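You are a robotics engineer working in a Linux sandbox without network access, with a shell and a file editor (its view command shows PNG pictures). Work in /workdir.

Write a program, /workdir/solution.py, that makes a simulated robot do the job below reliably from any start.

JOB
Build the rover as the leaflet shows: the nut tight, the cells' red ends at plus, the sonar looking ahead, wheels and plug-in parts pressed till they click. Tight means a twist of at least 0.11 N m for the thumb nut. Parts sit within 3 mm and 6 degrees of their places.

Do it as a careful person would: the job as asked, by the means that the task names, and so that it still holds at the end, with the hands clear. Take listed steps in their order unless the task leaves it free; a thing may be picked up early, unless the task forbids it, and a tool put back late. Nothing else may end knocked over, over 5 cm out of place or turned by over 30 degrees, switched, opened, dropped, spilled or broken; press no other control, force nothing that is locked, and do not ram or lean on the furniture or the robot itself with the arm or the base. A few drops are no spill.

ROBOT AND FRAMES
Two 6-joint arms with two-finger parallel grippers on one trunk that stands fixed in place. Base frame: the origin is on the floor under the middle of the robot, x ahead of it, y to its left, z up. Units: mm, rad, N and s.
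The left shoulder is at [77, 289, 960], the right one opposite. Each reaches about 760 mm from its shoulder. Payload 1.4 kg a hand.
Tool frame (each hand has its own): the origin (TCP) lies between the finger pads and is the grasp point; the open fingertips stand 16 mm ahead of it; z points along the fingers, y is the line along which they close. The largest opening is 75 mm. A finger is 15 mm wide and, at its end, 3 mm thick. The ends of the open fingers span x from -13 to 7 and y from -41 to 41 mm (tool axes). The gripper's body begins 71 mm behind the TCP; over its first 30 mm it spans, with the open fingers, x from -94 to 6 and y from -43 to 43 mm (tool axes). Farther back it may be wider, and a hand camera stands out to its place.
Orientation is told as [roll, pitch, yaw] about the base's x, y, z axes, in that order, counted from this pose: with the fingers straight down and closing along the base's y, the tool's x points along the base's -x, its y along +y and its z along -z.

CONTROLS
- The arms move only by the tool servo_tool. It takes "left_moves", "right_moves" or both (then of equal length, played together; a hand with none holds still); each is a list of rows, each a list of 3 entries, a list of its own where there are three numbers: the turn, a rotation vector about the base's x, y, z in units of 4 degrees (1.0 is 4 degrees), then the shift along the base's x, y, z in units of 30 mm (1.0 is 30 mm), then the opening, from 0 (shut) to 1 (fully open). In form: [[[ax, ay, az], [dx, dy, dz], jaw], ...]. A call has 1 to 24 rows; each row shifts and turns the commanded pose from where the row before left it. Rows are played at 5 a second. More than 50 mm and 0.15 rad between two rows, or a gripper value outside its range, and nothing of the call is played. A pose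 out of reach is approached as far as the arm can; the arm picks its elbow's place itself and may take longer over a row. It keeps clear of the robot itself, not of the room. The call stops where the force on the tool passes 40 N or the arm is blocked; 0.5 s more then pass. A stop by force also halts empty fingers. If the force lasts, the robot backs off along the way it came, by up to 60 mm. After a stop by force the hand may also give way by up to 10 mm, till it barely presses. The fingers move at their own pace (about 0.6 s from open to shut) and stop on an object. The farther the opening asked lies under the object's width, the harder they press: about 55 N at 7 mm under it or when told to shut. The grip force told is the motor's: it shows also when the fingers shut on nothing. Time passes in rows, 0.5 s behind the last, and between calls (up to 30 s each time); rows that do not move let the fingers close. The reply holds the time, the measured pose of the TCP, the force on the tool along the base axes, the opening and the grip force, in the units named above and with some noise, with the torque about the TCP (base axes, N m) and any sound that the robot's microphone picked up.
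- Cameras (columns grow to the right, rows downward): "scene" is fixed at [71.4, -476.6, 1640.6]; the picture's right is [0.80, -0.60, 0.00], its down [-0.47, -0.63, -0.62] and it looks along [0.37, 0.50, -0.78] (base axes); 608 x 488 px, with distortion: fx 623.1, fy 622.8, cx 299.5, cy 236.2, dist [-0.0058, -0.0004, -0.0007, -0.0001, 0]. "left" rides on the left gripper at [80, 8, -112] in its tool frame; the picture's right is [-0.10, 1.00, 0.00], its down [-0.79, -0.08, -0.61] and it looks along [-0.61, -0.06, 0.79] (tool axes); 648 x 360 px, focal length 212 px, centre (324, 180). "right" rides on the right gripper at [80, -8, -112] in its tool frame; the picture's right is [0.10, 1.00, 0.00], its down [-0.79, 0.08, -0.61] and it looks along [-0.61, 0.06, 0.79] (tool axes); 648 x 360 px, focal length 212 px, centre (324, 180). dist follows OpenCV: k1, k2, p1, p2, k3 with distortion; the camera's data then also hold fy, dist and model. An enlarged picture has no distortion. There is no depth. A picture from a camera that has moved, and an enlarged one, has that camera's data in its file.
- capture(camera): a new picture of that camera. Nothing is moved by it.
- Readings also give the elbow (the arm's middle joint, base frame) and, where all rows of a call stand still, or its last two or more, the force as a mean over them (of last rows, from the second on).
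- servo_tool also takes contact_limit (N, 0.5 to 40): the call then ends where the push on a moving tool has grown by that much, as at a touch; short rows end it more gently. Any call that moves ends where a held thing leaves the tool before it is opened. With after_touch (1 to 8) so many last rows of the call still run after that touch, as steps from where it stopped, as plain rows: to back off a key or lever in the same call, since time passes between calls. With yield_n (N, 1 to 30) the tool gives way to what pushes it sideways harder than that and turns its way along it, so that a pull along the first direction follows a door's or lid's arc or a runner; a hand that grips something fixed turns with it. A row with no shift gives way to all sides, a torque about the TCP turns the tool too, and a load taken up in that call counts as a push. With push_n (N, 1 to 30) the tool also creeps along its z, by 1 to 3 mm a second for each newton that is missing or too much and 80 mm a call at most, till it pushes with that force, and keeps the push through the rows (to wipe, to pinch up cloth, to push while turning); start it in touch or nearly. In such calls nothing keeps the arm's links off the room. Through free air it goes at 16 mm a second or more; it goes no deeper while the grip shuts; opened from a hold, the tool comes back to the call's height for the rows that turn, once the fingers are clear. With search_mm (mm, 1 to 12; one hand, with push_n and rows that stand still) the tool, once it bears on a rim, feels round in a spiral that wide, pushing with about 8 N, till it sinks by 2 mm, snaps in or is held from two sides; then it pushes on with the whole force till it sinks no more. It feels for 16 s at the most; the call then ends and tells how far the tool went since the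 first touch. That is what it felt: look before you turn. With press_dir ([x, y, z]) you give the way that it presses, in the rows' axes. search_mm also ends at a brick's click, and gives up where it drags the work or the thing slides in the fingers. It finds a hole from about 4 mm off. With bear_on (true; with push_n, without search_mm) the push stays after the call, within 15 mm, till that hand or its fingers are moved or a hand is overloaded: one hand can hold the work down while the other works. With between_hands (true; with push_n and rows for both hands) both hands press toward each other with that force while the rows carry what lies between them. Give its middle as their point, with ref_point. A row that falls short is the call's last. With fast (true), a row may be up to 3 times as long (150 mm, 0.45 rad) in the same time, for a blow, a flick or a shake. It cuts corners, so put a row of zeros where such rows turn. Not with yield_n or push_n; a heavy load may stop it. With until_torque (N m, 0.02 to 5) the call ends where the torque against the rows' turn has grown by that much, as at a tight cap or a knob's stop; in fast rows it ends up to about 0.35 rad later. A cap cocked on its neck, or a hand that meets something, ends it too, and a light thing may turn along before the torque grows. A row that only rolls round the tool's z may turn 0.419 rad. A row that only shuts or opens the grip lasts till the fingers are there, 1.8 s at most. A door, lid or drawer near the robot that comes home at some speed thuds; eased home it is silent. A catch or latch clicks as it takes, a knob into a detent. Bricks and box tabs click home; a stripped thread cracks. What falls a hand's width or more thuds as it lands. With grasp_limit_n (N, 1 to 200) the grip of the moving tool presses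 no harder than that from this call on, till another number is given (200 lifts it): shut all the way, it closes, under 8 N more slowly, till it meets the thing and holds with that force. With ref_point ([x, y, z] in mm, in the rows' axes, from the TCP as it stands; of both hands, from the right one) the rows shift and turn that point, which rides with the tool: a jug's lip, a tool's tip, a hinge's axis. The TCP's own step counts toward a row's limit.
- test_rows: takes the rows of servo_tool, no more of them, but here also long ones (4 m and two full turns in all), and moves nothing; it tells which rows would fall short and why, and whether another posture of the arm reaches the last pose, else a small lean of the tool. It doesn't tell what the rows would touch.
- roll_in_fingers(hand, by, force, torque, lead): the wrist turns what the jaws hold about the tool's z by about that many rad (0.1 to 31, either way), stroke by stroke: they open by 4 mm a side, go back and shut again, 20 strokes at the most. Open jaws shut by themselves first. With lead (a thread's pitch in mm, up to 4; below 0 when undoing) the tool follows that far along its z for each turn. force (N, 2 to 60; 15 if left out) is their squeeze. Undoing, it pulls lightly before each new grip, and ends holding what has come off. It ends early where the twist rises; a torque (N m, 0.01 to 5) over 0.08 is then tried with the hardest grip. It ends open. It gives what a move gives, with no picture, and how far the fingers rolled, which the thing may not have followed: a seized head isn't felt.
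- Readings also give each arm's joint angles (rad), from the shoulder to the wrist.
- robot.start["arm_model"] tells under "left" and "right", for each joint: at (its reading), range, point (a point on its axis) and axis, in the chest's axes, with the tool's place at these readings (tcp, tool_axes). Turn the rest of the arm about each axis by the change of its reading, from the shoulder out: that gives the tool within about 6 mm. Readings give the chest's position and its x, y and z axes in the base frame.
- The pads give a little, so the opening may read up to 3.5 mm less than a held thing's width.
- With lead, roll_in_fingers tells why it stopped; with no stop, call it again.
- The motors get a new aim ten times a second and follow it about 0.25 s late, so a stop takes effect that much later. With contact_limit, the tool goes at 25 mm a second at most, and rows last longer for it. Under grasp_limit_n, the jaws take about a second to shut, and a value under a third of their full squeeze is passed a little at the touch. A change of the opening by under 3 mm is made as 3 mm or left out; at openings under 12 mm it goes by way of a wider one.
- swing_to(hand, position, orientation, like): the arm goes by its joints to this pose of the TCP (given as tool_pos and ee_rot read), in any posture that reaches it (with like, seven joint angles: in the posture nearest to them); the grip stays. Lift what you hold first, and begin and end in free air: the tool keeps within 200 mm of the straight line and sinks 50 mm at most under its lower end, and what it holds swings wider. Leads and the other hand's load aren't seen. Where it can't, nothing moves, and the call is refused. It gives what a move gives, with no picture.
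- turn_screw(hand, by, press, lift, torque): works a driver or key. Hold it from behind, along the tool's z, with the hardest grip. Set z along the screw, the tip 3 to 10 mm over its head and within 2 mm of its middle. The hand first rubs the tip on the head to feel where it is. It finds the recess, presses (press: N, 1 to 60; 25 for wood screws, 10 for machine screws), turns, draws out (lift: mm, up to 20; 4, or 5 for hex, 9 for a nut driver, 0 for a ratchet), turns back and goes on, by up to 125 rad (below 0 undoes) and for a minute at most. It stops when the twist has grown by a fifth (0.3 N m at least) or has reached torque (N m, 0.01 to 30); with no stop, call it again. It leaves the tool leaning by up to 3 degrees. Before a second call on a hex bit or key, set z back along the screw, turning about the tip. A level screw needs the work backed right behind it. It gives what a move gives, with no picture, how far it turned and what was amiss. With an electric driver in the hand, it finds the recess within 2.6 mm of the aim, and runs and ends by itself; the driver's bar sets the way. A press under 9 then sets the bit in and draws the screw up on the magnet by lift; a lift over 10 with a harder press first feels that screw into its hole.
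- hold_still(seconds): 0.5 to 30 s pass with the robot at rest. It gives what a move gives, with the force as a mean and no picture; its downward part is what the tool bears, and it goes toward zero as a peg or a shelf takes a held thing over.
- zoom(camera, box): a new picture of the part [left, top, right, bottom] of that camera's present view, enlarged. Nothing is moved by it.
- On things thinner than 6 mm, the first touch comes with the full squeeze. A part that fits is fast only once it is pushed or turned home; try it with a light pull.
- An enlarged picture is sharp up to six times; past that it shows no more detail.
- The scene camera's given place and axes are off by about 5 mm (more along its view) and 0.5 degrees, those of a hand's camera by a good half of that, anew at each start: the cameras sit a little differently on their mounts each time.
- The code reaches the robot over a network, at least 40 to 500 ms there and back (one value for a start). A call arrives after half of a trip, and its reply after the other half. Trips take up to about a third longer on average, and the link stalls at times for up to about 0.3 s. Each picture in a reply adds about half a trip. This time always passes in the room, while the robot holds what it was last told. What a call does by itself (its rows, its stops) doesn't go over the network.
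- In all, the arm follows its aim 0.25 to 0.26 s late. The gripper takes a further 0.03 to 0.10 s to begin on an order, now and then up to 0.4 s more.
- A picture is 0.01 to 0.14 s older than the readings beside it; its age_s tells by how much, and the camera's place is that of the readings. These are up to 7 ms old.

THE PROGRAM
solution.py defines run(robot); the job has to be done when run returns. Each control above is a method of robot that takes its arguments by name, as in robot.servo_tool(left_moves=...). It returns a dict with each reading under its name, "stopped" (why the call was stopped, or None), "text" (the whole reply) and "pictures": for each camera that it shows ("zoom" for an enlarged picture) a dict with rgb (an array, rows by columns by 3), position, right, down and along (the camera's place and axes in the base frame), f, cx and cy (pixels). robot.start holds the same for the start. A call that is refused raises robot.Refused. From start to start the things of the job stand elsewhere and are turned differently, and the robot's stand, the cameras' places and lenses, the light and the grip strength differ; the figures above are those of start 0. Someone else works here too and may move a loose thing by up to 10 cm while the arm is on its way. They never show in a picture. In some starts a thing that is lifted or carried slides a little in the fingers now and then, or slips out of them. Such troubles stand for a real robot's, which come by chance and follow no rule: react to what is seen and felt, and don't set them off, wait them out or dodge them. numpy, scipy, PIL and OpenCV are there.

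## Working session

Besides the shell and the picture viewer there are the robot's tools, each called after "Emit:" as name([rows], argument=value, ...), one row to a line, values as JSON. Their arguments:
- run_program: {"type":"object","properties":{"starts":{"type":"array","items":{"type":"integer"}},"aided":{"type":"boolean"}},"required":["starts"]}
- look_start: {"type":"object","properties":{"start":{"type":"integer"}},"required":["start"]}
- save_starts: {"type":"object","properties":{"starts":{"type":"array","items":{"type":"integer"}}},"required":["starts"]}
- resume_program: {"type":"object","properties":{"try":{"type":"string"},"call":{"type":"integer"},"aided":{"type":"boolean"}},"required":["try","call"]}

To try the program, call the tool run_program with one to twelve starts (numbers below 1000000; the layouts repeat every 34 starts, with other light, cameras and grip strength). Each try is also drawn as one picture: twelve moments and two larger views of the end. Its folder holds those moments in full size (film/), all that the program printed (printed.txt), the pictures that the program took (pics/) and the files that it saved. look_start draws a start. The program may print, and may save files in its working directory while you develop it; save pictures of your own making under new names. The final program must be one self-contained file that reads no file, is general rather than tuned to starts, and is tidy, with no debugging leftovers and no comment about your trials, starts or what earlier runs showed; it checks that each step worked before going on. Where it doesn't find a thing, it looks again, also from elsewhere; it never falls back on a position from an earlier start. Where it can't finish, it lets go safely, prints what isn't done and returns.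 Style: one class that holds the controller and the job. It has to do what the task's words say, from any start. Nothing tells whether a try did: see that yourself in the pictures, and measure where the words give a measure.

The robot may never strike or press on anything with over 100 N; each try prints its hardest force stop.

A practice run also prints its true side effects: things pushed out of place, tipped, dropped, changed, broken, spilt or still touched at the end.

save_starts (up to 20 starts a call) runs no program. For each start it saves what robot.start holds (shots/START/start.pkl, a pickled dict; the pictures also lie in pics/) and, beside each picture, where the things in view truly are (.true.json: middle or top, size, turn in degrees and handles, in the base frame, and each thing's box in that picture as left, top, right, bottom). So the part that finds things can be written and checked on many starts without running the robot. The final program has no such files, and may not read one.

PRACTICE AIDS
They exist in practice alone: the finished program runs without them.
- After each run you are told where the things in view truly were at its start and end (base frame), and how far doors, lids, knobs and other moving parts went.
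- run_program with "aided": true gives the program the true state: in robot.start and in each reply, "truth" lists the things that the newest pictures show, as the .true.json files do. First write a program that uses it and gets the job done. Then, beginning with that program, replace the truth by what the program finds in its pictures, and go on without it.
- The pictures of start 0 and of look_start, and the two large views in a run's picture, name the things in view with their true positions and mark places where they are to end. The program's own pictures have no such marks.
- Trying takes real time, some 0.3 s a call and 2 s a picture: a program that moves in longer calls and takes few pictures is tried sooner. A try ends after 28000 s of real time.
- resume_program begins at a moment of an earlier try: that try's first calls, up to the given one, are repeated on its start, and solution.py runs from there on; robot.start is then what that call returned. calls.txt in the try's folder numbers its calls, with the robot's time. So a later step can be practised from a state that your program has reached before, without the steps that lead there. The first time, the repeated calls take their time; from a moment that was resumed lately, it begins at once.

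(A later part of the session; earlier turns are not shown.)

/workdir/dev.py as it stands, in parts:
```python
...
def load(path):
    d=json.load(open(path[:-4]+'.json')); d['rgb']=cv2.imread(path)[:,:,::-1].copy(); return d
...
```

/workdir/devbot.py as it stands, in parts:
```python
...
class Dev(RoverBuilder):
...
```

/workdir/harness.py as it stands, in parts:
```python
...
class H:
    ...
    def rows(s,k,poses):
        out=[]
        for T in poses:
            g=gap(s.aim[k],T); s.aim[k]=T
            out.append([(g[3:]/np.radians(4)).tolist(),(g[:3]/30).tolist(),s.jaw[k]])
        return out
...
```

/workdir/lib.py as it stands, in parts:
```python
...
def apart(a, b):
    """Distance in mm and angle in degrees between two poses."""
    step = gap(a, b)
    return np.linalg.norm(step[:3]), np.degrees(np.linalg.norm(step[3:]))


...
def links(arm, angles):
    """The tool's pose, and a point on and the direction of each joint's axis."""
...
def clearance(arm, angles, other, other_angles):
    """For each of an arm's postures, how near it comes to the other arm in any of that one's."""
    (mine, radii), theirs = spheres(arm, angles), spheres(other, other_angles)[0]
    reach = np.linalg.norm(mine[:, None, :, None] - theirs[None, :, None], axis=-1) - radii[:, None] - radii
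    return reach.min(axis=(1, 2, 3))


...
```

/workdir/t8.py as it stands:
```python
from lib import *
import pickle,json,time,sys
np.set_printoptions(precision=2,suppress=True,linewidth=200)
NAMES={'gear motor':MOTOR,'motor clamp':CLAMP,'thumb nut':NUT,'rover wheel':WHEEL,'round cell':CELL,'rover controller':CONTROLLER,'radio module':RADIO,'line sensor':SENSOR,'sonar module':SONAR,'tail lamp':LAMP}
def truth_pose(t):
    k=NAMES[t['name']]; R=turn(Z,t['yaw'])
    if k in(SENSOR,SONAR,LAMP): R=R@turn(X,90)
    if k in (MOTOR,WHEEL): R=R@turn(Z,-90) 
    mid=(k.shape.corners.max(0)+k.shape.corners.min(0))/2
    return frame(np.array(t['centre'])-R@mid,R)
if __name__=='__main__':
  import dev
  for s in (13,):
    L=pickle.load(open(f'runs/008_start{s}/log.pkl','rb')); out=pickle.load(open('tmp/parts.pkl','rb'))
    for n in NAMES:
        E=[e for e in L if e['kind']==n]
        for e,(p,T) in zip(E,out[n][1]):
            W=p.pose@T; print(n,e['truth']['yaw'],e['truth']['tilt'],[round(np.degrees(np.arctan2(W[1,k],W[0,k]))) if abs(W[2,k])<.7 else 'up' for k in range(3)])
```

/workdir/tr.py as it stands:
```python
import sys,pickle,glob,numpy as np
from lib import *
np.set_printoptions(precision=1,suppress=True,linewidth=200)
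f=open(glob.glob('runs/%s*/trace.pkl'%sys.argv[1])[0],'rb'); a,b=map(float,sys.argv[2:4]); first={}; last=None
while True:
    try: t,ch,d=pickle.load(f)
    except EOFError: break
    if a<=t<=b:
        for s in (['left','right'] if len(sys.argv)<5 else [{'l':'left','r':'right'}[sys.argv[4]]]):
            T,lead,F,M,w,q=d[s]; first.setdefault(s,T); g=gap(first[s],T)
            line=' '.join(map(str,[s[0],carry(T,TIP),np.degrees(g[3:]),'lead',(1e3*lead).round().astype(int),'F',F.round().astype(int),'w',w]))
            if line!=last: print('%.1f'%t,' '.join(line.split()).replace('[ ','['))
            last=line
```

Emit:
run_program(starts=[2,3,4,5,14,22,25,29])

```text
start 2: the program ran to its end; ended at 1819 s after 1111 calls; force stops 0; side effects: none; picture: runs/062_start2/film.png
truly, at the start (base frame, mm): rover chassis middle [505.0, 75.0, 766.0], turned -92.0 degrees; gear motor middle [341.0, 243.0, 750.0], turned -95.0 degrees; gear motor middle [391.0, -98.0, 750.0], turned -116.0 degrees; motor clamp middle [486.0, 464.0, 746.0], turned -35.0 degrees; rover wheel middle [538.0, 331.0, 768.0], turned 174.0 degrees; round cell middle [493.0, 295.0, 755.0], turned -96.0 degrees; line sensor middle [330.0, -93.0, 747.0], turned -11.0 degrees; rover wheel middle [530.0, 251.0, 768.0], turned 174.0 degrees; round cell middle [453.0, 299.0, 755.0], turned -96.0 degrees; line sensor middle [308.0, -171.0, 747.0], turned -102.0 degrees; thumb nut middle [543.0, 181.0, 747.0], turned -108.0 degrees; rover controller middle [671.0, -197.0, 748.0], turned 175.0 degrees; radio module middle [491.0, -316.0, 748.0], turned 84.0 degrees; sonar module middle [371.0, -194.0, 750.0], turned 63.0 degrees; tail lamp middle [470.0, -104.0, 748.0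], turned 56.0 degrees; small propeller middle [355.0, 695.0, 746.0], turned -86.0 degrees
truly, at the end (base frame, mm): rover chassis middle [443.0, 143.0, 766.0], turned -113.0 degrees; gear motor middle [521.0, 149.0, 762.0], turned -112.0 degrees; gear motor middle [493.0, 84.0, 762.0], turned -119.0 degrees; motor clamp middle [507.0, 116.0, 774.0], turned -112.0 degrees; rover wheel middle [484.0, 60.0, 762.0], turned -22.0 degrees; round cell middle [461.0, 136.0, 761.0], turned -113.0 degrees; line sensor middle [332.0, 8.0, 747.0], turned -112.0 degrees; rover wheel middle [530.0, 172.0, 762.0], turned -22.0 degrees; round cell middle [422.0, 152.0, 762.0], turned -112.0 degrees; line sensor middle [359.0, 218.0, 765.0], turned 158.0 degrees; thumb nut middle [507.0, 117.0, 788.0], turned -1.0 degrees; rover controller middle [390.0, 187.0, 760.0], turned 67.0 degrees; radio module middle [371.0, 140.0, 760.0], turned 67.0 degrees; sonar module middle [371.0, -194.0, 750.0], turned 63.0 degrees; tail lamp middle [470.0, -104.0, 748.0], turned 56.0 degrees; small propeller middle [355.0, 695.0, 746.0], turned -86.0 degrees
Setback (mount the gear motor): the gear motor is not where it was.
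Setback (mount the wheel): the wheel was missed by the fingers.
Setback (mount the cell): stopped in row 8 (left hand): the held thing left the tool; the commanded pose is now the measured one.
Setback (mount the cell): the cell slipped out of the fingers.
Setback (mount the line sensor): the line sensor was missed by the fingers.
Setback (mount the line sensor): the line sensor is not where it was put.
Setback (bring the chassis within reach): there is no way to take the line sensor.
Setback (bring the chassis within reach): there is no way to take the line sensor.
Setback (bring the chassis within reach): there is no way to take the line sensor.
Setback (bring the chassis within reach): there is no way to take the line sensor.
Setback (bring the chassis within reach): there is no way to take the line sensor.
Setback (bring the chassis within reach): there is no way to take the line sensor.
Not done: bring the chassis within reach, and what follows that in the leaflet.

start 3: the program ran to its end; ended at 551 s after 342 calls; force stops 0; side effects: none; picture: runs/062_start3/film.png
truly, at the start (base frame, mm): rover chassis middle [501.0, 201.0, 766.0], turned 81.0 degrees; gear motor middle [440.0, 325.0, 750.0], turned -73.0 degrees; gear motor middle [477.0, 73.0, 750.0], turned -106.0 degrees; motor clamp middle [448.0, 526.0, 746.0], turned -62.0 degrees; rover wheel middle [642.0, 471.0, 768.0], turned 165.0 degrees; round cell middle [591.0, 444.0, 755.0], turned -105.0 degrees; line sensor middle [459.0, -21.0, 747.0], turned -42.0 degrees; rover wheel middle [621.0, 394.0, 768.0], turned 165.0 degrees; round cell middle [553.0, 455.0, 755.0], turned -105.0 degrees; line sensor middle [536.0, -177.0, 747.0], turned 109.0 degrees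; thumb nut middle [636.0, 318.0, 747.0], turned -42.0 degrees; rover controller middle [511.0, 315.0, 748.0], turned -2.0 degrees; radio module middle [455.0, -145.0, 748.0], turned 60.0 degrees; sonar module middle [410.0, 38.0, 750.0], turned 8.0 degrees; tail lamp middle [606.0, -53.0, 748.0], turned 47.0 degrees; small propeller middle [405.0, 795.0, 746.0], turned -86.0 degrees
truly, at the end (base frame, mm): rover chassis middle [488.0, 205.0, 766.0], turned 82.0 degrees; gear motor middle [415.0, 179.0, 762.0], turned 83.0 degrees; gear motor middle [424.0, 249.0, 762.0], turned 81.0 degrees; motor clamp middle [420.0, 215.0, 774.0], turned 82.0 degrees; rover wheel middle [642.0, 471.0, 768.0], turned 165.0 degrees; round cell middle [591.0, 444.0, 755.0], turned -105.0 degrees; line sensor middle [459.0, -21.0, 747.0], turned -42.0 degrees; rover wheel middle [621.0, 394.0, 768.0], turned 165.0 degrees; round cell middle [553.0, 455.0, 755.0], turned -105.0 degrees; line sensor middle [536.0, -177.0, 747.0], turned 109.0 degrees; thumb nut middle [420.0, 214.0, 793.0], turned -40.0 degrees; rover controller middle [511.0, 315.0, 748.0], turned -2.0 degrees; radio module middle [455.0, -145.0, 748.0], turned 60.0 degrees; sonar module middle [410.0, 38.0, 750.0], turned 8.0 degrees; tail lamp middle [606.0, -53.0, 748.0], turned 47.0 degrees; small propeller middle [405.0, 795.0, 746.0], turned -86.0 degrees
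Setback (tighten the thumb nut): stopped in row 8 (right hand): the arm was blocked (hand on something outside); the commanded pose is now the measured one.
Setback (tighten the thumb nut): stopped in row 8 (right hand): the arm was blocked (hand on something outside); the commanded pose is now the measured one.
Setback (tighten the thumb nut): stopped in row 8 (right hand): the arm was blocked (hand on something outside); the commanded pose is now the measured one.
Setback (tighten the thumb nut): stopped in row 8 (right hand): the arm was blocked (hand on something outside); the commanded pose is now the measured one.
Setback (tighten the thumb nut): stopped in row 8 (right hand): the arm was blocked (hand on something outside); the commanded pose is now the measured one.
Setback (tighten the thumb nut): stopped in row 8 (right hand): the arm was blocked (hand on something outside); the commanded pose is now the measured one.
Not done: tighten the thumb nut, and what follows that in the leaflet.

start 4: the program ran to its end; ended at 1855 s after 1073 calls; force stops 1, the hardest at 44 N; side effects: none; picture: runs/062_start4/film.png
truly, at the start (base frame, mm): rover chassis middle [442.0, 56.0, 766.0], turned -80.0 degrees; gear motor middle [395.0, 216.0, 750.0], turned -97.0 degrees; gear motor middle [485.0, -158.0, 750.0], turned -108.0 degrees; motor clamp middle [553.0, 409.0, 746.0], turned 150.0 degrees; rover wheel middle [538.0, 265.0, 768.0], turned 178.0 degrees; round cell middle [494.0, 226.0, 755.0], turned -92.0 degrees; line sensor middle [351.0, -314.0, 747.0], turned 153.0 degrees; rover wheel middle [535.0, 185.0, 768.0], turned 178.0 degrees; round cell middle [454.0, 228.0, 755.0], turned -92.0 degrees; line sensor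 middle [359.0, -207.0, 747.0], turned -180.0 degrees; thumb nut middle [607.0, 40.0, 747.0], turned -78.0 degrees; rover controller middle [334.0, 195.0, 748.0], turned 126.0 degrees; radio module middle [386.0, -71.0, 748.0], turned 101.0 degrees; sonar module middle [401.0, -263.0, 750.0], turned -1.0 degrees; tail lamp middle [663.0, -161.0, 748.0], turned 172.0 degrees; small propeller middle [355.0, 645.0, 746.0], turned -86.0 degrees
truly, at the end (base frame, mm): rover chassis middle [447.0, -106.0, 766.0], turned -89.0 degrees; gear motor middle [516.0, -70.0, 762.0], turned -89.0 degrees; gear motor middle [517.0, -141.0, 762.0], turned -92.0 degrees; motor clamp middle [517.0, -106.0, 774.0], turned -89.0 degrees; rover wheel middle [516.0, -46.0, 762.0], turned -179.0 degrees; round cell middle [494.0, 226.0, 755.0], turned -92.0 degrees; line sensor middle [351.0, -314.0, 747.0], turned 153.0 degrees; rover wheel middle [517.0, -165.0, 762.0], turned -179.0 degrees; round cell middle [454.0, 227.0, 755.0], turned -92.0 degrees; line sensor middle [360.0, -202.0, 747.0], turned -95.0 degrees; thumb nut middle [517.0, -105.0, 788.0], turned -59.0 degrees; rover controller middle [334.0, 195.0, 748.0], turned 126.0 degrees; radio module middle [362.0, 306.0, 748.0], turned 90.0 degrees; sonar module middle [399.0, -267.0, 750.0], turned -13.0 degrees; tail lamp middle [663.0, -161.0, 748.0], turned 172.0 degrees; small propeller middle [355.0, 645.0, 746.0], turned -86.0 degrees
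Setback (mount the wheel): the wheel is not where it was.
Setback (mount the wheel): the wheel is not where it was.
Setback (mount the wheel): the wheel is not where it was.
Setback (mount the wheel): the wheel is not where it was.
Setback (press the wheels home): stopped in row 20 (right hand): the force on the tool passed its limit at 44 N (the readings are from after the stop); the commanded pose is now the measured one.
Setback (press the wheels home): a wheel is not pressed home.
Setback (press the wheels home): stopped in row 4 (left hand): the arm was blocked; the commanded pose is now the measured one.
Setback (press the wheels home): stopped in row 4 (left hand): the arm was blocked; the commanded pose is now the measured one.
Setback (press the wheels home): a wheel is not pressed home.
Setback (press the wheels home): stopped in row 4 (left hand): the arm was blocked; the commanded pose is now the measured one.
Not done: press the wheels home, and what follows that in the leaflet.

start 5: the program ran to its end; ended at 3194 s after 1710 calls; force stops 1, the hardest at 48 N; side effects: none; picture: runs/062_start5/film.png
truly, at the start (base frame, mm): rover chassis middle [435.0, -28.0, 766.0], turned 178.0 degrees; gear motor middle [294.0, -1.0, 750.0], turned -118.0 degrees; gear motor middle [291.0, -248.0, 750.0], turned -103.0 degrees; motor clamp middle [353.0, 247.0, 746.0], turned 41.0 degrees; rover wheel middle [538.0, 229.0, 768.0], turned -179.0 degrees; round cell middle [497.0, 188.0, 755.0], turned -89.0 degrees; line sensor middle [475.0, -246.0, 747.0], turned -111.0 degrees; rover wheel middle [539.0, 149.0, 768.0], turned -179.0 degrees; round cell middle [457.0, 188.0, 755.0], turned -89.0 degrees; line sensor middle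 [353.0, -148.0, 747.0], turned -103.0 degrees; thumb nut middle [563.0, 54.0, 747.0], turned -87.0 degrees; rover controller middle [552.0, -72.0, 748.0], turned -35.0 degrees; radio module middle [399.0, -259.0, 748.0], turned 70.0 degrees; sonar module middle [331.0, -438.0, 750.0], turned -1.0 degrees; tail lamp middle [354.0, -203.0, 748.0], turned -30.0 degrees; small propeller middle [305.0, 545.0, 746.0], turned -86.0 degrees
truly, at the end (base frame, mm): rover chassis middle [368.0, -104.0, 766.0], turned -88.0 degrees; gear motor middle [439.0, -137.0, 762.0], turned 92.0 degrees; gear motor middle [436.0, -67.0, 762.0], turned 92.0 degrees; motor clamp middle [438.0, -102.0, 774.0], turned -88.0 degrees; rover wheel middle [440.0, -163.0, 762.0], turned -179.0 degrees; round cell middle [388.0, -104.0, 762.0], turned -88.0 degrees; line sensor middle [263.0, -145.0, 765.0], turned -178.0 degrees; rover wheel middle [436.0, -43.0, 762.0], turned 2.0 degrees; round cell middle [346.0, -105.0, 761.0], turned -88.0 degrees; line sensor middle [260.0, -71.0, 765.0], turned -178.0 degrees; thumb nut middle [438.0, -102.0, 788.0], turned 135.0 degrees; rover controller middle [302.0, -87.0, 760.0], turned 92.0 degrees; radio module middle [304.0, -137.0, 760.0], turned 92.0 degrees; sonar module middle [319.0, 42.0, 750.0], turned -32.0 degrees; tail lamp middle [479.0, -101.0, 770.0], turned 170.0 degrees; small propeller middle [305.0, 545.0, 746.0], turned -86.0 degrees
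Setback (mount the gear motor): the chassis is not where it was.
Setback (mount the tail lamp): stopped in row 22 (right hand): the force on the tool passed its limit at 48 N (the readings are from after the stop) (hand on the robot's body); the commanded pose is now the measured one.
Setback (mount the sonar): the sonar is not where it was put.
Setback (press the sonar home): the sonar does not go home.
Setback (mount the sonar): the chassis is not where it was.
Setback (press the wheels home): the sonar is not where it was put.
Setback (press the wheels home): the wheel is not in its seat.
Setback (press the wheels home): stopped in row 4 (left hand): the arm was blocked; the commanded pose is now the measured one.
Setback (press the wheels home): stopped in row 4 (left hand): the arm was blocked; the commanded pose is now the measured one.
Setback (press the wheels home): stopped in row 4 (left hand): the arm was blocked; the commanded pose is now the measured one.
Setback (press the wheels home): stopped in row 4 (left hand): the arm was blocked; the commanded pose is now the measured one.
Not done: press the wheels home, and what follows that in the leaflet.

start 14: the program ran to its end; ended at 2324 s after 1181 calls; force stops 0; side effects: none; picture: runs/062_start14/film.png
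truly, at the start (base frame, mm): rover chassis middle [339.0, -85.0, 766.0], turned -100.0 degrees; gear motor middle [251.0, 81.0, 750.0], turned -108.0 degrees; gear motor middle [269.0, -230.0, 750.0], turned -59.0 degrees; motor clamp middle [308.0, 148.0, 746.0], turned 98.0 degrees; rover wheel middle [475.0, 264.0, 768.0], turned -177.0 degrees; round cell middle [435.0, 222.0, 755.0], turned -87.0 degrees; line sensor middle [462.0, 33.0, 747.0], turned 174.0 degrees; rover wheel middle [479.0, 184.0, 768.0], turned -177.0 degrees; round cell middle [395.0, 219.0, 755.0], turned -87.0 degrees; line sensor middle [414.0, 74.0, 747.0], turned -140.0 degrees; thumb nut middle [506.0, -28.0, 747.0], turned 163.0 degrees; rover controller middle [386.0, -197.0, 748.0], turned 6.0 degrees; radio module middle [320.0, -190.0, 748.0], turned -9.0 degrees; sonar module middle [631.0, -325.0, 750.0], turned 89.0 degrees; tail lamp middle [393.0, -295.0, 748.0], turned -36.0 degrees; wheel rest middle [442.0, 222.0, 747.0], turned -87.0 degrees
truly, at the end (base frame, mm): rover chassis middle [334.0, -103.0, 766.0], turned -93.0 degrees; gear motor middle [405.0, -71.0, 762.0], turned -94.0 degrees; gear motor middle [401.0, -142.0, 762.0], turned 177.0 degrees; motor clamp middle [403.0, -106.0, 774.0], turned 87.0 degrees; rover wheel middle [406.0, -46.0, 762.0], turned 177.0 degrees; round cell middle [353.0, -104.0, 761.0], turned -93.0 degrees; line sensor middle [225.0, -134.0, 765.0], turned -4.0 degrees; rover wheel middle [399.0, -166.0, 762.0], turned 177.0 degrees; round cell middle [311.0, -102.0, 761.0], turned -93.0 degrees; line sensor middle [229.0, -60.0, 765.0], turned 177.0 degrees; thumb nut middle [403.0, -107.0, 788.0], turned -166.0 degrees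; rover controller middle [269.0, -79.0, 760.0], turned 87.0 degrees; radio module middle [267.0, -130.0, 760.0], turned -94.0 degrees; sonar module middle [223.0, -97.0, 766.0], turned -93.0 degrees; tail lamp middle [444.0, -109.0, 770.0], turned 11.0 degrees; small propeller middle [255.0, 545.0, 746.0], turned -86.0 degrees
Setback (press the wheels home): stopped in row 24 (right hand): the arm was blocked; the commanded pose is now the measured one.
The rover is built.

start 22: the program ran to its end; ended at 1450 s after 881 calls; force stops 0; side effects: none; picture: runs/062_start22/film.png
truly, at the start (base frame, mm): rover chassis middle [392.0, -53.0, 766.0], turned -91.0 degrees; gear motor middle [340.0, 52.0, 750.0], turned -100.0 degrees; gear motor middle [326.0, -165.0, 750.0], turned -108.0 degrees; motor clamp middle [324.0, 246.0, 746.0], turned 63.0 degrees; rover wheel middle [473.0, 241.0, 768.0], turned -167.0 degrees; round cell middle [442.0, 193.0, 755.0], turned -77.0 degrees; line sensor middle [468.0, -286.0, 747.0], turned 141.0 degrees; rover wheel middle [491.0, 163.0, 768.0], turned -167.0 degrees; round cell middle [403.0, 184.0, 755.0], turned -77.0 degrees; line sensor middle [273.0, -185.0, 747.0], turned 165.0 degrees; thumb nut middle [557.0, 7.0, 747.0], turned -156.0 degrees; rover controller middle [421.0, -142.0, 748.0], turned -173.0 degrees; radio module middle [598.0, -263.0, 748.0], turned -164.0 degrees; sonar module middle [515.0, -177.0, 750.0], turned -133.0 degrees; tail lamp middle [333.0, -324.0, 748.0], turned -99.0 degrees; wheel rest middle [448.0, 194.0, 747.0], turned -77.0 degrees
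truly, at the end (base frame, mm): rover chassis middle [374.0, -89.0, 766.0], turned -85.0 degrees; gear motor middle [441.0, -48.0, 762.0], turned -85.0 degrees; gear motor middle [446.0, -119.0, 762.0], turned -137.0 degrees; motor clamp middle [444.0, -84.0, 774.0], turned -85.0 degrees; rover wheel middle [439.0, -24.0, 762.0], turned 5.0 degrees; round cell middle [444.0, 193.0, 755.0], turned -78.0 degrees; line sensor middle [468.0, -286.0, 747.0], turned 141.0 degrees; rover wheel middle [448.0, -143.0, 762.0], turned -175.0 degrees; round cell middle [405.0, 185.0, 755.0], turned -78.0 degrees; line sensor middle [273.0, -185.0, 747.0], turned 165.0 degrees; thumb nut middle [444.0, -83.0, 788.0], turned 168.0 degrees; rover controller middle [408.0, -350.0, 748.0], turned -180.0 degrees; radio module middle [598.0, -263.0, 748.0], turned -164.0 degrees; sonar module middle [515.0, -177.0, 750.0], turned -133.0 degrees; tail lamp middle [333.0, -324.0, 748.0], turned -99.0 degrees; small propeller middle [305.0, 545.0, 746.0], turned -86.0 degrees
Setback (press the wheels home): a wheel is not pressed home.
Setback (press the wheels home): stopped in row 4 (left hand): the arm was blocked; the commanded pose is now the measured one.
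Setback (press the wheels home): stopped in row 4 (left hand): the arm was blocked; the commanded pose is now the measured one.
Setback (press the wheels home): stopped in row 4 (left hand): the arm was blocked; the commanded pose is now the measured one.
Setback (press the wheels home): stopped in row 4 (left hand): the arm was blocked; the commanded pose is now the measured one.
Setback (press the wheels home): stopped in row 4 (left hand): the arm was blocked; the commanded pose is now the measured one.
Not done: press the wheels home, and what follows that in the leaflet.

start 25: the program ran to its end; ended at 1999 s after 1327 calls; force stops 0; side effects: none; picture: runs/062_start25/film.png
truly, at the start (base frame, mm): rover chassis middle [434.0, 59.0, 766.0], turned -91.0 degrees; gear motor middle [355.0, 204.0, 750.0], turned -67.0 degrees; gear motor middle [460.0, -50.0, 750.0], turned -90.0 degrees; motor clamp middle [419.0, 265.0, 746.0], turned 126.0 degrees; rover wheel middle [595.0, 318.0, 768.0], turned -178.0 degrees; round cell middle [554.0, 277.0, 755.0], turned -88.0 degrees; line sensor middle [434.0, -140.0, 747.0], turned -77.0 degrees; rover wheel middle [597.0, 238.0, 768.0], turned -178.0 degrees; round cell middle [514.0, 276.0, 755.0], turned -88.0 degrees; line sensor middle [608.0, -16.0, 747.0], turned 94.0 degrees; thumb nut middle [531.0, 152.0, 747.0], turned -67.0 degrees; rover controller middle [584.0, -179.0, 748.0], turned -147.0 degrees; radio module middle [636.0, -299.0, 748.0], turned -13.0 degrees; sonar module middle [490.0, -128.0, 750.0], turned 139.0 degrees; tail lamp middle [372.0, -128.0, 748.0], turned -150.0 degrees; small propeller middle [355.0, 645.0, 746.0], turned -86.0 degrees
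truly, at the end (base frame, mm): rover chassis middle [429.0, 142.0, 766.0], turned -77.0 degrees; gear motor middle [488.0, 192.0, 762.0], turned -68.0 degrees; gear motor middle [505.0, 123.0, 762.0], turned -77.0 degrees; motor clamp middle [496.0, 158.0, 774.0], turned 103.0 degrees; rover wheel middle [483.0, 216.0, 762.0], turned -167.0 degrees; round cell middle [556.0, 280.0, 755.0], turned -88.0 degrees; line sensor middle [434.0, -140.0, 747.0], turned -77.0 degrees; rover wheel middle [510.0, 99.0, 762.0], turned 13.0 degrees; round cell middle [516.0, 279.0, 755.0], turned -88.0 degrees; line sensor middle [608.0, -16.0, 747.0], turned 94.0 degrees; thumb nut middle [497.0, 158.0, 788.0], turned -104.0 degrees; rover controller middle [584.0, -179.0, 748.0], turned -147.0 degrees; radio module middle [636.0, -299.0, 748.0], turned -13.0 degrees; sonar module middle [490.0, -128.0, 750.0], turned 139.0 degrees; tail lamp middle [372.0, -128.0, 748.0], turned -150.0 degrees; small propeller middle [355.0, 645.0, 746.0], turned -86.0 degrees
Setback (mount the wheel): the wheel was missed by the fingers.
Setback (mount the wheel): the wheel does not go in.
Setback (press the wheels home): stopped in row 4 (right hand): the arm was blocked; the commanded pose is now the measured one.
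Setback (press the wheels home): stopped in row 4 (right hand): the arm was blocked; the commanded pose is now the measured one.
Setback (press the wheels home): stopped in row 4 (right hand): the arm was blocked; the commanded pose is now the measured one.
Setback (press the wheels home): stopped in row 4 (right hand): the arm was blocked; the commanded pose is now the measured one.
Setback (press the wheels home): stopped in row 4 (right hand): the arm was blocked; the commanded pose is now the measured one.
Setback (press the wheels home): stopped in row 4 (right hand): the arm was blocked; the commanded pose is now the measured one.
Not done: press the wheels home, and what follows that in the leaflet.

start 29: the program ran to its end; ended at 1753 s after 1106 calls; force stops 0; side effects: none; picture: runs/062_start29/film.png
truly, at the start (base frame, mm): rover chassis middle [369.0, -121.0, 766.0], turned -95.0 degrees; gear motor middle [461.0, -12.0, 750.0], turned -109.0 degrees; gear motor middle [340.0, -223.0, 750.0], turned -90.0 degrees; motor clamp middle [380.0, 4.0, 746.0], turned -31.0 degrees; rover wheel middle [481.0, 266.0, 768.0], turned 173.0 degrees; round cell middle [434.0, 231.0, 755.0], turned -97.0 degrees; line sensor middle [282.0, -214.0, 747.0], turned 103.0 degrees; rover wheel middle [471.0, 186.0, 768.0], turned 173.0 degrees; round cell middle [395.0, 236.0, 755.0], turned -97.0 degrees; line sensor middle [518.0, -251.0, 747.0], turned 126.0 degrees; thumb nut middle [516.0, 11.0, 747.0], turned 153.0 degrees; rover controller middle [559.0, -186.0, 748.0], turned -67.0 degrees; radio module middle [541.0, -48.0, 748.0], turned -16.0 degrees; sonar module middle [409.0, -408.0, 750.0], turned -117.0 degrees;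 tail lamp middle [396.0, -240.0, 748.0], turned 167.0 degrees; small propeller middle [305.0, 545.0, 746.0], turned -86.0 degrees
truly, at the end (base frame, mm): rover chassis middle [495.0, -80.0, 766.0], turned 144.0 degrees; gear motor middle [483.0, -156.0, 762.0], turned 146.0 degrees; gear motor middle [425.0, -115.0, 762.0], turned 144.0 degrees; motor clamp middle [454.0, -135.0, 774.0], turned -35.0 degrees; rover wheel middle [405.0, -101.0, 762.0], turned 50.0 degrees; round cell middle [434.0, 231.0, 755.0], turned -97.0 degrees; line sensor middle [282.0, -214.0, 747.0], turned 103.0 degrees; rover wheel middle [503.0, -170.0, 762.0], turned 56.0 degrees; round cell middle [395.0, 236.0, 755.0], turned -97.0 degrees; line sensor middle [518.0, -251.0, 747.0], turned 126.0 degrees; thumb nut middle [454.0, -136.0, 788.0], turned -30.0 degrees; rover controller middle [559.0, -186.0, 748.0], turned -67.0 degrees; radio module middle [572.0, -78.0, 748.0], turned -37.0 degrees; sonar module middle [409.0, -408.0, 750.0], turned -117.0 degrees; tail lamp middle [342.0, -325.0, 748.0], turned -90.0 degrees; small propeller middle [305.0, 545.0, 746.0], turned -86.0 degrees
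Setback (tighten the thumb nut): the chassis is not where it was.
Setback (tighten the thumb nut): the chassis is not where it was.
Setback (tighten the thumb nut): stopped in row 8 (left hand): the arm was blocked (hand on something outside); the commanded pose is now the measured one.
Setback (tighten the thumb nut): stopped in row 8 (left hand): the arm was blocked (hand on something outside); the commanded pose is now the measured one.
Setback (tighten the thumb nut): stopped in row 8 (left hand): the arm was blocked (hand on something outside); the commanded pose is now the measured one.
Setback (mount the wheel): the chassis is not where it was.
Setback (press the wheels home): there is no room to press the wheels.
Setback (press the wheels home): there is no room to press the wheels.
Setback (press the wheels home): there is no room to press the wheels.
Setback (press the wheels home): there is no room to press the wheels.
Setback (press the wheels home): there is no room to press the wheels.
Setback (press the wheels home): there is no room to press the wheels.
Not done: press the wheels home, and what follows that in the leaflet.
```

```bash
cd /workdir; awk 'NR%6==0' tmp/mon.txt | tr '\n' ';'; echo
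for s in 22 25; do echo "== $s"; grep "^CK" runs/062_start$s/log.txt | awk '{printf "%s@%s %s;",$2,$3,$NF}'; echo; done; awk '/press the wheels/{f=1} f' runs/062_start22/log.txt | grep -v " trim " | sed 's/  */ /g; s/\[ /[/g' | cut -c1-140 | head -50
```

```text
08:27:59 1272 0.90 179;08:33:59 1165 0.27 179;08:39:59 1178 0.44 179;08:45:59 1143 0.32 179;08:51:59 1060 0.26 179;08:58:00 824 0.59 159;09:04:00 740 0.04 166;09:10:00 598 0.43 167;09:16:00 440 0.08 163;09:22:00 439 0.16 161;
== 22
0@0 parts;88@98 reach;145@186 motor;178@240 motor;205@280 clamp;238@329 nut;301@420 nut;495@837 wheel;586@948 wheel;647@1033 home;693@1147 home;730@1205 home;771@1277 home;808@1334 home;844@1391 home;
== 25
0@0 parts;97@120 reach;111@142 motor;141@188 motor;172@236 clamp;204@278 nut;229@315 nut;570@972 wheel;737@1167 wheel;754@1197 wheel;759@1202 wheel;1068@1574 wheel;1099@1612 home;1136@1678 home;1175@1743 home;1215@1811 home;1254@1876 home;1291@1937 home;
CK 647 1033 press the wheels home
1037.0 inspect wheel 0.94 207 [-1.8 -0. 0.2 -0.1 -0.8 -0.3] loose [-1.5 0.2 2.4] sw 0.01 d 169
1040.8 inspect wheel 0.78 219 [2.3 -0.3 -0. -0. 0.5 -0.4] loose [2.3 -0.3 -0.4] sw 0.04 d 202
1120.3 gripped [0.0, 42.6]
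1136.7 inspect wheel 0.56 228 [-2.2 -0. -0. 0.1 0.2 -0.4] loose [-2.2 0. -1.1] sw 0.04 d 250
1140.3 inspect wheel 0.92 211 [2.4 -0.2 0.1 0.1 1.4 -0.8] loose [2.3 -0.2 1.2] sw -0.06 d 175
1140.3 recover
CK 693 1147 press the wheels home
1149.7 inspect wheel 0.95 223 [-2. -0.1 0. 0.1 -0.5 -0.4] loose [-2. -0.1 0.3] sw 0.07 d 223
1153.8 inspect wheel 0.80 217 [2.5 -0.3 -0.1 -0.1 0.4 -0.9] loose [2.5 -0.3 -1.1] sw 0.12 d 174
1179.9 gripped [42.5, 42.3]
1181.8 bear 14 [12, 10]
1183.2 bear 17 [14, 14]
1184.9 bear 20 [17, 16]
1186.4 heard snap
1186.4 bear 23 [19, 18]
1188.4 heard snap
1188.4 halted stopped in row 4 (left hand): the arm was blocked; the commanded pose is now the measured one [array([-0.05, 22.76, -1.57]), a
1194.6 recover
CK 730 1205 press the wheels home
1214.9 inspect wheel 0.94 185 [0.2 -0.2 0.1 0. -0.1 -0.1] loose [0.1 -0.5 1.8] sw -0.04 d 173
1225.4 inspect wheel 0.93 191 [-0.3 -0.5 0.3 0. 0.4 -0. ] loose [-0.3 -0.5 3.9] sw -0.06 d 189
1252.3 gripped [42.5, 42.7]
1254.3 bear 14 [12, 11]
1255.7 bear 17 [14, 13]
1257.1 bear 20 [18, 17]
1258.5 bear 23 [20, 19]
1260.5 halted stopped in row 4 (left hand): the arm was blocked; the commanded pose is now the measured one [array([-0.77, 21.61, -1.02]), a
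1266.5 recover
CK 771 1277 press the wheels home
1280.2 inspect wheel 0.94 261 [-0. 0. 0.2 -0. 0.1 0. ] loose [0.2 0. 1.7] sw -0.00 d 236
1283.9 inspect wheel 0.94 178 [0.1 -0.4 0.3 0. -0.1 -0. ] loose [0.4 -1. 4.4] sw -0.11 d 180
1309.9 gripped [42.5, 42.0]
1311.9 bear 14 [12, 11]
1313.3 bear 17 [15, 14]
1314.7 bear 20 [18, 17]
1316.1 bear 23 [20, 19]
1318.1 halted stopped in row 4 (left hand): the arm was blocked; the commanded pose is now the measured one [array([-2.15, 23.12, -0.98]), a
1324.1 recover
CK 808 1334 press the wheels home
1337.5 inspect wheel 0.93 224 [0.1 -0. 0.1 0.1 -0.2 0. ] loose [0.2 -0.1 1.7] sw 0.04 d 228
1340.9 inspect wheel 0.88 215 [-0.2 -0.2 0.1 -0. 0.9 0.1] loose [-0.2 -0.3 0.7] sw -0.02 d 175
1365.7 gripped [42.5, 42.6]
1367.7 bear 14 [12, 11]
1369.1 bear 17 [16, 15]
1370.5 bear 20 [17, 17]
1371.8 bear 23 [20, 20]
1373.8 halted stopped in row 4 (left hand): the arm was blocked; the commanded pose is now the measured one [array([-1.42, 22.45, -0.85]), a
1379.9 recover
CK 844 1391 press the wheels home
```

```bash
cd /workdir; python3 tr.py 062_start22 1252 1261; echo; python3 tr.py 062_start22 1040 1121 l | head -20; for s in 25 4 5 14; do echo == $s; grep -B3 "halted.*blocked" runs/062_start$s/log.txt | head -4 | cut -c1-100; t=$(grep "halted.*blocked" runs/062_start$s/log.txt | head -1 | awk '{print $1}'); python3 tr.py 062_start$s $(echo "$t" | awk '{print $1-2.5}') $t; done
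```

```text
1252.3 l [438.6 -28. 759.6] [0. 0. -0.] lead [-6 18 -5 5 2 4] F [-2 2 1] w 42.5
1252.3 r [448.1 -148.5 760.7] [0. -0. 0.] lead [6 25 1 8 14 5] F [-1 -1 2] w 42.7
1254.3 l [439.5 -32.1 761.1] [-0.5 -0.5 -0.2] lead [-56 -17 -32 -158 -157 4] F [-1 12 0] w 42.5
1254.3 r [448. -144.7 762.6] [0.5 -0.2 0.3] lead [59 1 -2 -3 176 -2] F [0 -11 -1] w 42.7
1255.7 l [440.4 -33. 761.8] [-0.8 -0.7 -0.1] lead [-69 -21 -37 -192 -190 5] F [-1 14 0] w 42.5
1255.7 r [447.6 -143.7 762.8] [0.6 -0.2 0.5] lead [71 1 -2 -5 214 -2] F [1 -13 -1] w 42.7
1257.1 l [440.5 -34.2 761.9] [-0.9 -0.9 -0.3] lead [-80 -26 -44 -225 -224 5] F [-2 18 -1] w 42.5
1257.1 r [447.9 -142.7 763.2] [0.7 -0.3 0.5] lead [83 0 -3 -3 251 -4] F [2 -16 0] w 42.7
1258.5 l [440.8 -34.8 762.2] [-1. -0.9 -0.2] lead [-94 -30 -51 -259 -256 7] F [-1 20 -1] w 42.5
1258.5 r [448. -142. 763.6] [0.9 -0.4 0.6] lead [96 0 -3 -3 289 -4] F [1 -19 0] w 42.7
1258.5 l [440.8 -34.8 762.2] [-1. -0.9 -0.2] lead [-94 -30 -51 -259 -256 7] F [-1 20 -1] w 42.5
1258.5 r [448. -142. 763.6] [0.9 -0.4 0.6] lead [96 0 -3 -3 289 -4] F [1 -19 0] w 42.7
1260.5 l [438.7 -29.4 760.7] [-0.2 -0.2 -0.1] lead [-112 -34 -60 -317 -297 0] F [-1 22 -1] w 42.5
1260.5 r [448.4 -147.4 762. ] [0.1 -0.2 0.2] lead [120 0 -1 -16 340 3] F [1 -21 0] w 42.7

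1040.8 l [261.1 485.3 952.9] [0. -0. -0.] lead [5 -5 5 5 6 7] F [1 0 0] w 26.8
1042.0 l [260.8 485.8 952.9] [0. 0. 0.] lead [3 -5 5 5 6 5] F [1 1 0] w 26.8
1046.4 l [451.8 37.2 809.3] [-29.6 -16.6 -116.2] lead [-74 81 -64 -10 -70 56] F [-2 2 1] w 57.7
1048.4 l [461.7 36.9 795.1] [-29.3 -18.3 -115.2] lead [-94 120 -45 -50 -58 59] F [0 2 2] w 57.8
1052.8 l [457.6 43.9 784. ] [-28.9 -17. -114.5] lead [-100 107 -49 -43 -71 56] F [0 3 2] w 57.7
1057.2 l [457.6 46.2 782.3] [-27.9 -17.3 -113.9] lead [-106 106 -43 -53 -79 56] F [1 2 1] w 57.7
1061.6 l [456.1 44.1 782. ] [-27.9 -18.3 -113.4] lead [-107 105 -40 -54 -70 61] F [1 2 2] w 57.7
1066.0 l [456.6 46.7 778.2] [-27.3 -18.7 -112.7] lead [-114 100 -37 -59 -75 59] F [2 2 1] w 57.7
1070.4 l [454.5 45.9 776.7] [-27.1 -19.4 -112.4] lead [-115 100 -40 -58 -71 60] F [2 2 0] w 57.7
1074.4 l [464.1 40.8 790.6] [-27.9 -16.5 -112. ] lead [-133 160 -130 -8 -90 68] F [-4 3 2] w 57.8
1077.4 l [463.5 40.7 793.8] [-28.1 -16.3 -111.7] lead [-133 164 -129 -15 -89 73] F [-3 3 2] w 57.8
1082.8 l [462.2 44.8 787.2] [-26.5 -17.2 -110.8] lead [-139 138 -87 -47 -98 68] F [0 3 1] w 57.7
1088.2 l [460.5 41.8 788.3] [-25.7 -19.9 -110.3] lead [-140 140 -84 -49 -85 66] F [1 2 2] w 57.8
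1093.4 l [457.5 44. 788.4] [-26.3 -18.3 -109.9] lead [-144 162 -113 -41 -91 73] F [-3 2 2] w 57.7
1098.7 l [456.7 44.5 789.6] [-26.3 -17.4 -109.8] lead [-146 176 -132 -28 -99 83] F [-2 2 1] w 57.7
1104.1 l [457. 46.1 789.8] [-26.5 -16.6 -109.9] lead [-151 179 -132 -34 -102 82] F [-4 3 2] w 57.8
1109.6 l [453.9 40.1 790.6] [-27.5 -17.1 -110.7] lead [-142 176 -129 -34 -85 78] F [-2 1 0] w 57.8
1112.0 l [453.4 39.4 790.6] [-27.5 -17.1 -110.8] lead [-140 176 -129 -34 -85 78] F [-2 1 1] w 57.8
1114.0 l [453.7 39.2 790.2] [-27.5 -17.1 -110.8] lead [-140 174 -127 -34 -85 78] F [-2 1 1] w 57.8
1115.7 l [453.7 39.2 790.2] [-27.5 -17.1 -110.8] lead [-140 174 -127 -34 -85 78] F [-2 1 0] w 57.8
== 25
1655.3 gripped [42.5, 42.2]
1657.1 bear 14 [11, 13]
1658.5 bear 17 [15, 16]
1660.5 halted stopped in row 4 (right hand): the arm was blocked; the commanded pose is now the meas
1658.5 l [489.4 210.2 760.6] [-0. -0. 0.] lead [-74 -4 -9 -29 -207 1] F [-2 15 0] w 42.4
1658.5 r [506.6 102.5 763.7] [-0. -0. -0.] lead [99 -14 -26 -147 228 -3] F [0 -16 -1] w 42.2
1660.5 l [489.4 214.2 759.3] [0.4 0.2 0.5] lead [-96 -4 -10 -38 -253 -1] F [-4 17 0] w 42.4
1660.5 r [509.9 97.3 762.1] [-0.7 -0.2 -0.4] lead [125 -19 -29 -182 282 3] F [2 -18 -1] w 42.2
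== 4
1626.9 bear 17 [15, 15]
1628.5 bear 20 [17, 16]
1630.0 bear 23 [20, 19]
1632.2 halted stopped in row 4 (left hand): the arm was blocked; the commanded pose is now the measu
1630.0 l [495.3 -55. 764.7] [0. 0. -0.] lead [-92 -35 -66 -268 -164 5] F [-4 20 0] w 42.0
1630.0 r [514.2 -155.5 758.5] [0. -0. 0.] lead [122 10 19 83 246 -4] F [3 -19 0] w 42.5
1630.0 l [495.3 -55. 764.7] [0. 0. -0.] lead [-92 -35 -66 -268 -164 5] F [-4 20 0] w 42.0
1630.0 r [514.2 -155.5 758.5] [0. -0. 0.] lead [122 10 19 83 246 -4] F [3 -19 0] w 42.5
1632.2 l [496. -50. 761.5] [0.6 0.5 0.4] lead [-112 -42 -75 -320 -190 0] F [-5 23 -1] w 42.0
1632.2 r [516.8 -161.5 756.8] [-0.7 -0.4 -0.5] lead [149 11 22 101 292 -2] F [3 -22 0] w 42.5
== 5
2976.7 bear 14 [12, 12]
2978.3 bear 17 [15, 14]
2980.0 bear 20 [17, 17]
2982.1 halted stopped in row 4 (left hand): the arm was blocked; the commanded pose is now the measu
2980.0 l [439. -51.3 761.3] [-0. 0. 0.] lead [-82 -28 -54 -228 -202 0] F [0 17 0] w 42.6
2980.0 r [439.7 -161. 760.6] [0. 0. 0.] lead [84 0 4 18 228 -2] F [1 -17 0] w 42.6
2982.1 l [438.8 -46.7 758.5] [0.7 0.4 0.4] lead [-100 -33 -67 -274 -239 -2] F [0 20 0] w 42.6
2982.1 r [440.7 -165.7 759. ] [-0.6 0. -0.5] lead [108 0 5 19 275 0] F [0 -20 0] w 42.6
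== 14
1277.1 trim 0 [ -505  -153   851 -1612   202 -2521] [-133 -585  199 -230 -140 -121]
1287.9 trim 0 [ -764    70   995 -1729  1379 -2457] [ 327 -542  -65  502 -182 -258]
1297.4 trim 0 [-1502  -656  1149 -1267  1951 -2376] [ 326  686 -570 1074   -9 1190]
1316.3 halted stopped in row 24 (right hand): the arm was blocked; the commanded pose is now the mea
1316.3 l [413.1 -36.2 761.8] [0. -0. 0.] lead [-31 55 -5 -3 -37 -25] F [0 0 0] w 57.7
1316.3 r [228.6 -246.9 1120.7] [0. 0. 0.] lead [-254 -257 773 -2038 -259 -2193] F [0 0 -1] w 57.5
```

```bash
cd /workdir; cat > t31.py <<'E'
from devbot import *
import sys
def trace(run):
    f=open(glob.glob('runs/%s/trace.pkl'%run)[0],'rb'); out=[]
    while True:
        try: out.append(pickle.load(f))
        except EOFError: return out
if __name__=='__main__':
  class R: start=pickle.load(open('shots/0/start.pkl','rb'))
  b=Dev(R); np.set_printoptions(precision=0)
  for run in sorted(glob.glob('runs/062*')):
    L=open(run+'/log.txt').read().split('\n'); T=trace(run[5:]); ts=np.array([t[0] for t in T]); rows=[]
    for l,nxt in zip(L,L[1:]):
        w=l.split()
        if len(w)>2 and (w[1]=='bear' or (w[1]=='halted' and 'blocked' in l)):
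            if w[1]=='bear' and ('bear' in nxt or 'heard' in nxt): continue
            k=np.argmin(np.abs(ts-float(w[0]))); o=[]; cm=[]
            for a in b.arms:
                tool,lead,F,M,wd,q=T[k][2][a.side]; c=q+lead; q0=T[k-1][2][a.side][5] if w[1]=='halted' else q; cm.append((c,q0))
                mm,deg=apart(links(a,q0)[0],links(a,c)[0])
                if mm>75: o.append('%s lag %d %d lead %s lim %.2f'%(a.side[0],mm,deg,' '.join('%d'%v for v in 1e3*(c-q0)),np.minimum(c-a.limits[:,0],a.limits[:,1]-c).min()))
            if o and not(w[1]=='bear' and len(o)==1 and int(w[2])<30):
                A,B=b.arms; cl=[clearance(A,cm[0][i][None],B,cm[1][j][None])[0] for i,j in((0,0),(0,1),(1,0))]
                rows.append((run[14:],w[0],'BLOCK'+l.split('(')[1][0] if w[1]=='halted' else 'ok'+w[2],' | '.join(o),np.array(cl) if len(o)>1 else ''))
    seen=collections.Counter()
    for r in rows:
        key=(r[2],len(r[4])); seen[key]+=1
        if seen[key]<=1: print(*r)
E
python3 t31.py
```

```text
14 1316.3 BLOCKr r lag 129 57 lead -221 -719 708 -2241 -417 -1465 lim 0.03 
14 1410.7 ok31 l lag 148 33 lead -134 -36 -76 -312 -299 6 lim 0.39 | r lag 92 20 lead 129 -1 -1 -19 350 6 lim 0.46 [-30.  -5.  15.]
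2 1109.0 ok28 l lag 104 22 lead -124 -7 -13 -45 -350 5 lim 0.41 | r lag 144 29 lead 142 -25 -47 -218 317 -7 lim 0.42 [-41.  10. -10.]
22 1188.4 BLOCKl l lag 147 32 lead -111 -38 -63 -316 -322 5 lim 0.50 | r lag 98 23 lead 116 -3 -5 0 353 -7 lim 0.48 [-31.  -2.  23.]
22 1258.5 ok23 l lag 120 26 lead -93 -29 -50 -259 -256 6 lim 0.56 | r lag 80 18 lead 96 0 -3 -3 288 -3 lim 0.47 [-30.  -3.  16.]
22 1431.9 ok26 l lag 135 30 lead -102 -34 -56 -301 -287 9 lim 0.54 | r lag 90 21 lead 109 0 -3 8 326 -10 lim 0.50 [-44.  -8.  14.]
25 1660.5 BLOCKr r lag 127 23 lead 118 -17 -30 -175 270 -3 lim 0.70 
25 1725.3 BLOCKr l lag 84 19 lead -99 -5 -12 -42 -283 1 lim 0.41 | r lag 132 24 lead 135 -16 -34 -162 278 -3 lim 0.50 [-30.  19.  -2.]
25 1856.4 ok20 l lag 75 17 lead -86 -7 -11 -39 -251 6 lim 0.40 | r lag 116 21 lead 119 -13 -28 -136 244 -4 lim 0.53 [-40.  25.   7.]
29 1122.6 BLOCKl l lag 131 21 lead 4 135 39 222 115 55 lim 0.83 
3 339.4 BLOCKr r lag 185 27 lead -3 146 56 291 -59 -68 lim 0.61 
4 1555.4 ok29 l lag 141 31 lead -114 -41 -74 -340 -204 10 lim 0.49 | r lag 111 21 lead 153 14 20 118 307 -5 lim 0.56 [-18.  -8.   2.]
4 1630.0 ok23 l lag 124 25 lead -91 -34 -65 -268 -163 4 lim 0.68 | r lag 89 16 lead 121 9 19 83 246 -4 lim 0.63 [-9. 13.  9.]
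4 1632.2 BLOCKl l lag 142 29 lead -105 -39 -74 -305 -185 4 lim 0.66 | r lag 101 19 lead 139 11 21 94 280 -4 lim 0.60 [-12.   1.   3.]
4 1698.7 ok26 l lag 136 29 lead -108 -36 -67 -306 -204 5 lim 0.57 | r lag 93 16 lead 138 11 17 85 250 -3 lim 0.44 [-16.   9.   2.]
5 1410.4 ok25 l lag 116 27 lead -71 -36 -72 -306 -168 0 lim 0.57 | r lag 94 18 lead 122 4 11 51 303 2 lim 0.64 [-32.   4.   6.]
5 1616.8 ok31 l lag 83 5 lead -2 149 66 -115 -26 2 lim 0.73 
5 2982.1 BLOCKl l lag 131 27 lead -95 -32 -62 -263 -232 0 lim 0.74 
5 3041.3 BLOCKl l lag 131 27 lead -95 -34 -60 -265 -230 0 lim 0.74 | r lag 75 16 lead 100 2 2 20 262 -4 lim 0.56 [-6. -0. 23.]
5 3105.9 ok26 l lag 137 30 lead -106 -33 -62 -300 -269 6 lim 0.56 | r lag 76 15 lead 114 3 3 31 259 0 lim 0.57 [-11.  -4.  17.]
```

```bash
cd /workdir; cat > t32.py <<'E'
from t31 import *
class R: start=pickle.load(open('shots/0/start.pkl','rb'))
b=Dev(R); rows=[]
for run in sorted(glob.glob('runs/062*')):
    L=open(run+'/log.txt').read().split('\n'); T=trace(run[5:]); ts=np.array([t[0] for t in T])
    for l in L:
        w=l.split()
        if len(w)>2 and (w[1]=='bear' or (w[1]=='halted' and 'blocked' in l and ('row 4' in l or 'row 8' in l))):
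            k=np.argmin(np.abs(ts-float(w[0]))); j=np.flatnonzero(ts<ts[k]-0.8)[-1]; best=None
            for a in b.arms:
                tool,lead,F,M,wd,q=T[k][2][a.side]; c=q+lead; q0=T[j][2][a.side][5]; q1=q0 if w[1]=='halted' else q
                mm,deg=apart(links(a,q1)[0],links(a,c)[0]); mv=apart(links(a,q0)[0],links(a,q)[0])[0]
                r=(round(mm),run[14:],w[0],'BLOCK' if w[1]=='halted' else 'ok'+w[2],a.side[0],'deg%d'%deg,'moved %.1f'%mv,'dt %.1f'%(ts[k]-ts[j]),'F%d'%np.linalg.norm(F))
                best=max(best or r,r)
            if best[0]>112: rows.append(best)
for r in sorted(rows): print(*r,end=' ; ')
E
python3 t32.py
```

```text
114 5 2980.0 ok20 l deg23 moved 0.5 dt 1.7 F17 ; 114 5 3039.2 ok20 l deg23 moved 1.6 dt 1.7 F18 ; 115 25 1723.4 ok20 r deg21 moved 2.0 dt 1.4 F18 ; 116 25 1790.0 ok20 r deg21 moved 0.9 dt 1.4 F18 ; 116 25 1979.2 ok20 r deg21 moved 1.9 dt 1.4 F17 ; 117 25 1856.4 ok20 r deg21 moved 1.8 dt 1.4 F17 ; 117 25 1916.3 ok20 r deg21 moved 2.4 dt 1.4 F18 ; 117 4 1834.0 ok20 l deg23 moved 2.1 dt 1.5 F19 ; 117 5 1410.4 ok25 l deg27 moved 1.4 dt 1.6 F21 ; 118 2 1107.4 ok23 r deg23 moved 2.1 dt 1.4 F19 ; 120 22 1258.5 ok23 l deg26 moved 0.7 dt 1.4 F19 ; 121 22 1186.4 ok23 l deg26 moved 1.6 dt 1.5 F18 ; 121 22 1316.1 ok23 l deg26 moved 1.1 dt 1.4 F20 ; 121 22 1430.4 ok23 l deg26 moved 0.8 dt 1.4 F20 ; 121 4 1697.0 ok23 l deg25 moved 1.3 dt 1.5 F21 ; 122 5 3103.8 ok23 l deg26 moved 1.5 dt 1.7 F20 ; 122 5 3172.4 ok23 l deg26 moved 1.4 dt 1.8 F20 ; 123 22 1371.8 ok23 l deg27 moved 1.4 dt 1.3 F20 ; 124 14 1408.4 ok26 l deg27 moved 1.8 dt 2.3 F23 ; 125 4 1630.0 ok23 l deg25 moved 1.2 dt 1.5 F20 ; 127 4 1552.2 ok26 l deg28 moved 1.1 dt 1.9 F23 ; 128 25 1660.5 BLOCK r deg23 moved 6.2 dt 2.0 F18 ; 131 29 1142.4 BLOCK l deg21 moved 1.8 dt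 2.7 F2 ; 132 29 1122.6 BLOCK l deg21 moved 1.4 dt 2.8 F2 ; 132 5 2982.1 BLOCK l deg27 moved 5.3 dt 2.1 F19 ; 132 5 3041.3 BLOCK l deg27 moved 5.8 dt 2.1 F20 ; 133 25 1725.3 BLOCK r deg24 moved 6.5 dt 1.9 F20 ; 133 29 1181.4 BLOCK l deg20 moved 1.4 dt 2.7 F2 ; 134 25 1791.9 BLOCK r deg24 moved 7.1 dt 1.9 F20 ; 134 25 1981.1 BLOCK r deg24 moved 7.8 dt 1.9 F20 ; 135 25 1858.3 BLOCK r deg25 moved 7.2 dt 1.9 F20 ; 135 25 1918.2 BLOCK r deg24 moved 7.6 dt 1.9 F20 ; 135 4 1835.5 ok23 l deg27 moved 0.7 dt 1.5 F22 ; 136 22 1431.9 ok26 l deg30 moved 1.3 dt 1.5 F23 ; 137 22 1260.5 BLOCK l deg30 moved 5.9 dt 2.0 F21 ; 137 22 1318.1 BLOCK l deg30 moved 6.1 dt 2.0 F23 ; 137 4 1698.7 ok26 l deg29 moved 0.9 dt 1.7 F23 ; 138 5 3105.9 ok26 l deg30 moved 0.8 dt 2.1 F23 ; 138 5 3175.0 BLOCK l deg30 moved 6.2 dt 2.6 F22 ; 139 22 1373.8 BLOCK l deg30 moved 5.6 dt 2.0 F22 ; 141 4 1553.9 ok29 l deg31 moved 1.1 dt 1.7 F25 ; 141 4 1555.4 ok29 l deg31 moved 0.0 dt 1.5 F26 ; 142 4 1632.2 BLOCK l deg29 moved 5.8 dt 2.2 F23 ; 144 2 1109.0 ok28 r deg29 moved 1.3 dt 1.6 F24 ; 148 14 1410.7 ok31 l deg33 moved 0.5 dt 2.3 F29 ; 148 22 1188.4 BLOCK l deg32 moved 4.8 dt 2.0 F22 ; 152 22 1433.9 BLOCK l deg33 moved 6.5 dt 2.0 F24 ; 153 4 1700.9 BLOCK l deg32 moved 6.6 dt 2.2 F26 ; 153 4 1837.7 BLOCK l deg31 moved 7.5 dt 2.2 F22 ; 154 5 3108.6 BLOCK l deg34 moved 6.4 dt 2.7 F25 ; 182 3 500.9 BLOCK r deg26 moved 1.4 dt 2.7 F3 ; 183 3 538.1 BLOCK r deg26 moved 1.6 dt 2.6 F2 ; 185 3 339.4 BLOCK r deg27 moved 1.3 dt 2.7 F3 ; 186 3 421.0 BLOCK r deg27 moved 1.7 dt 2.7 F3 ; 187 3 382.1 BLOCK r deg27 moved 1.1 dt 2.7 F4 ; 187 3 462.4 BLOCK r deg27 moved 1.4 dt 2.7 F3 ; 
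```

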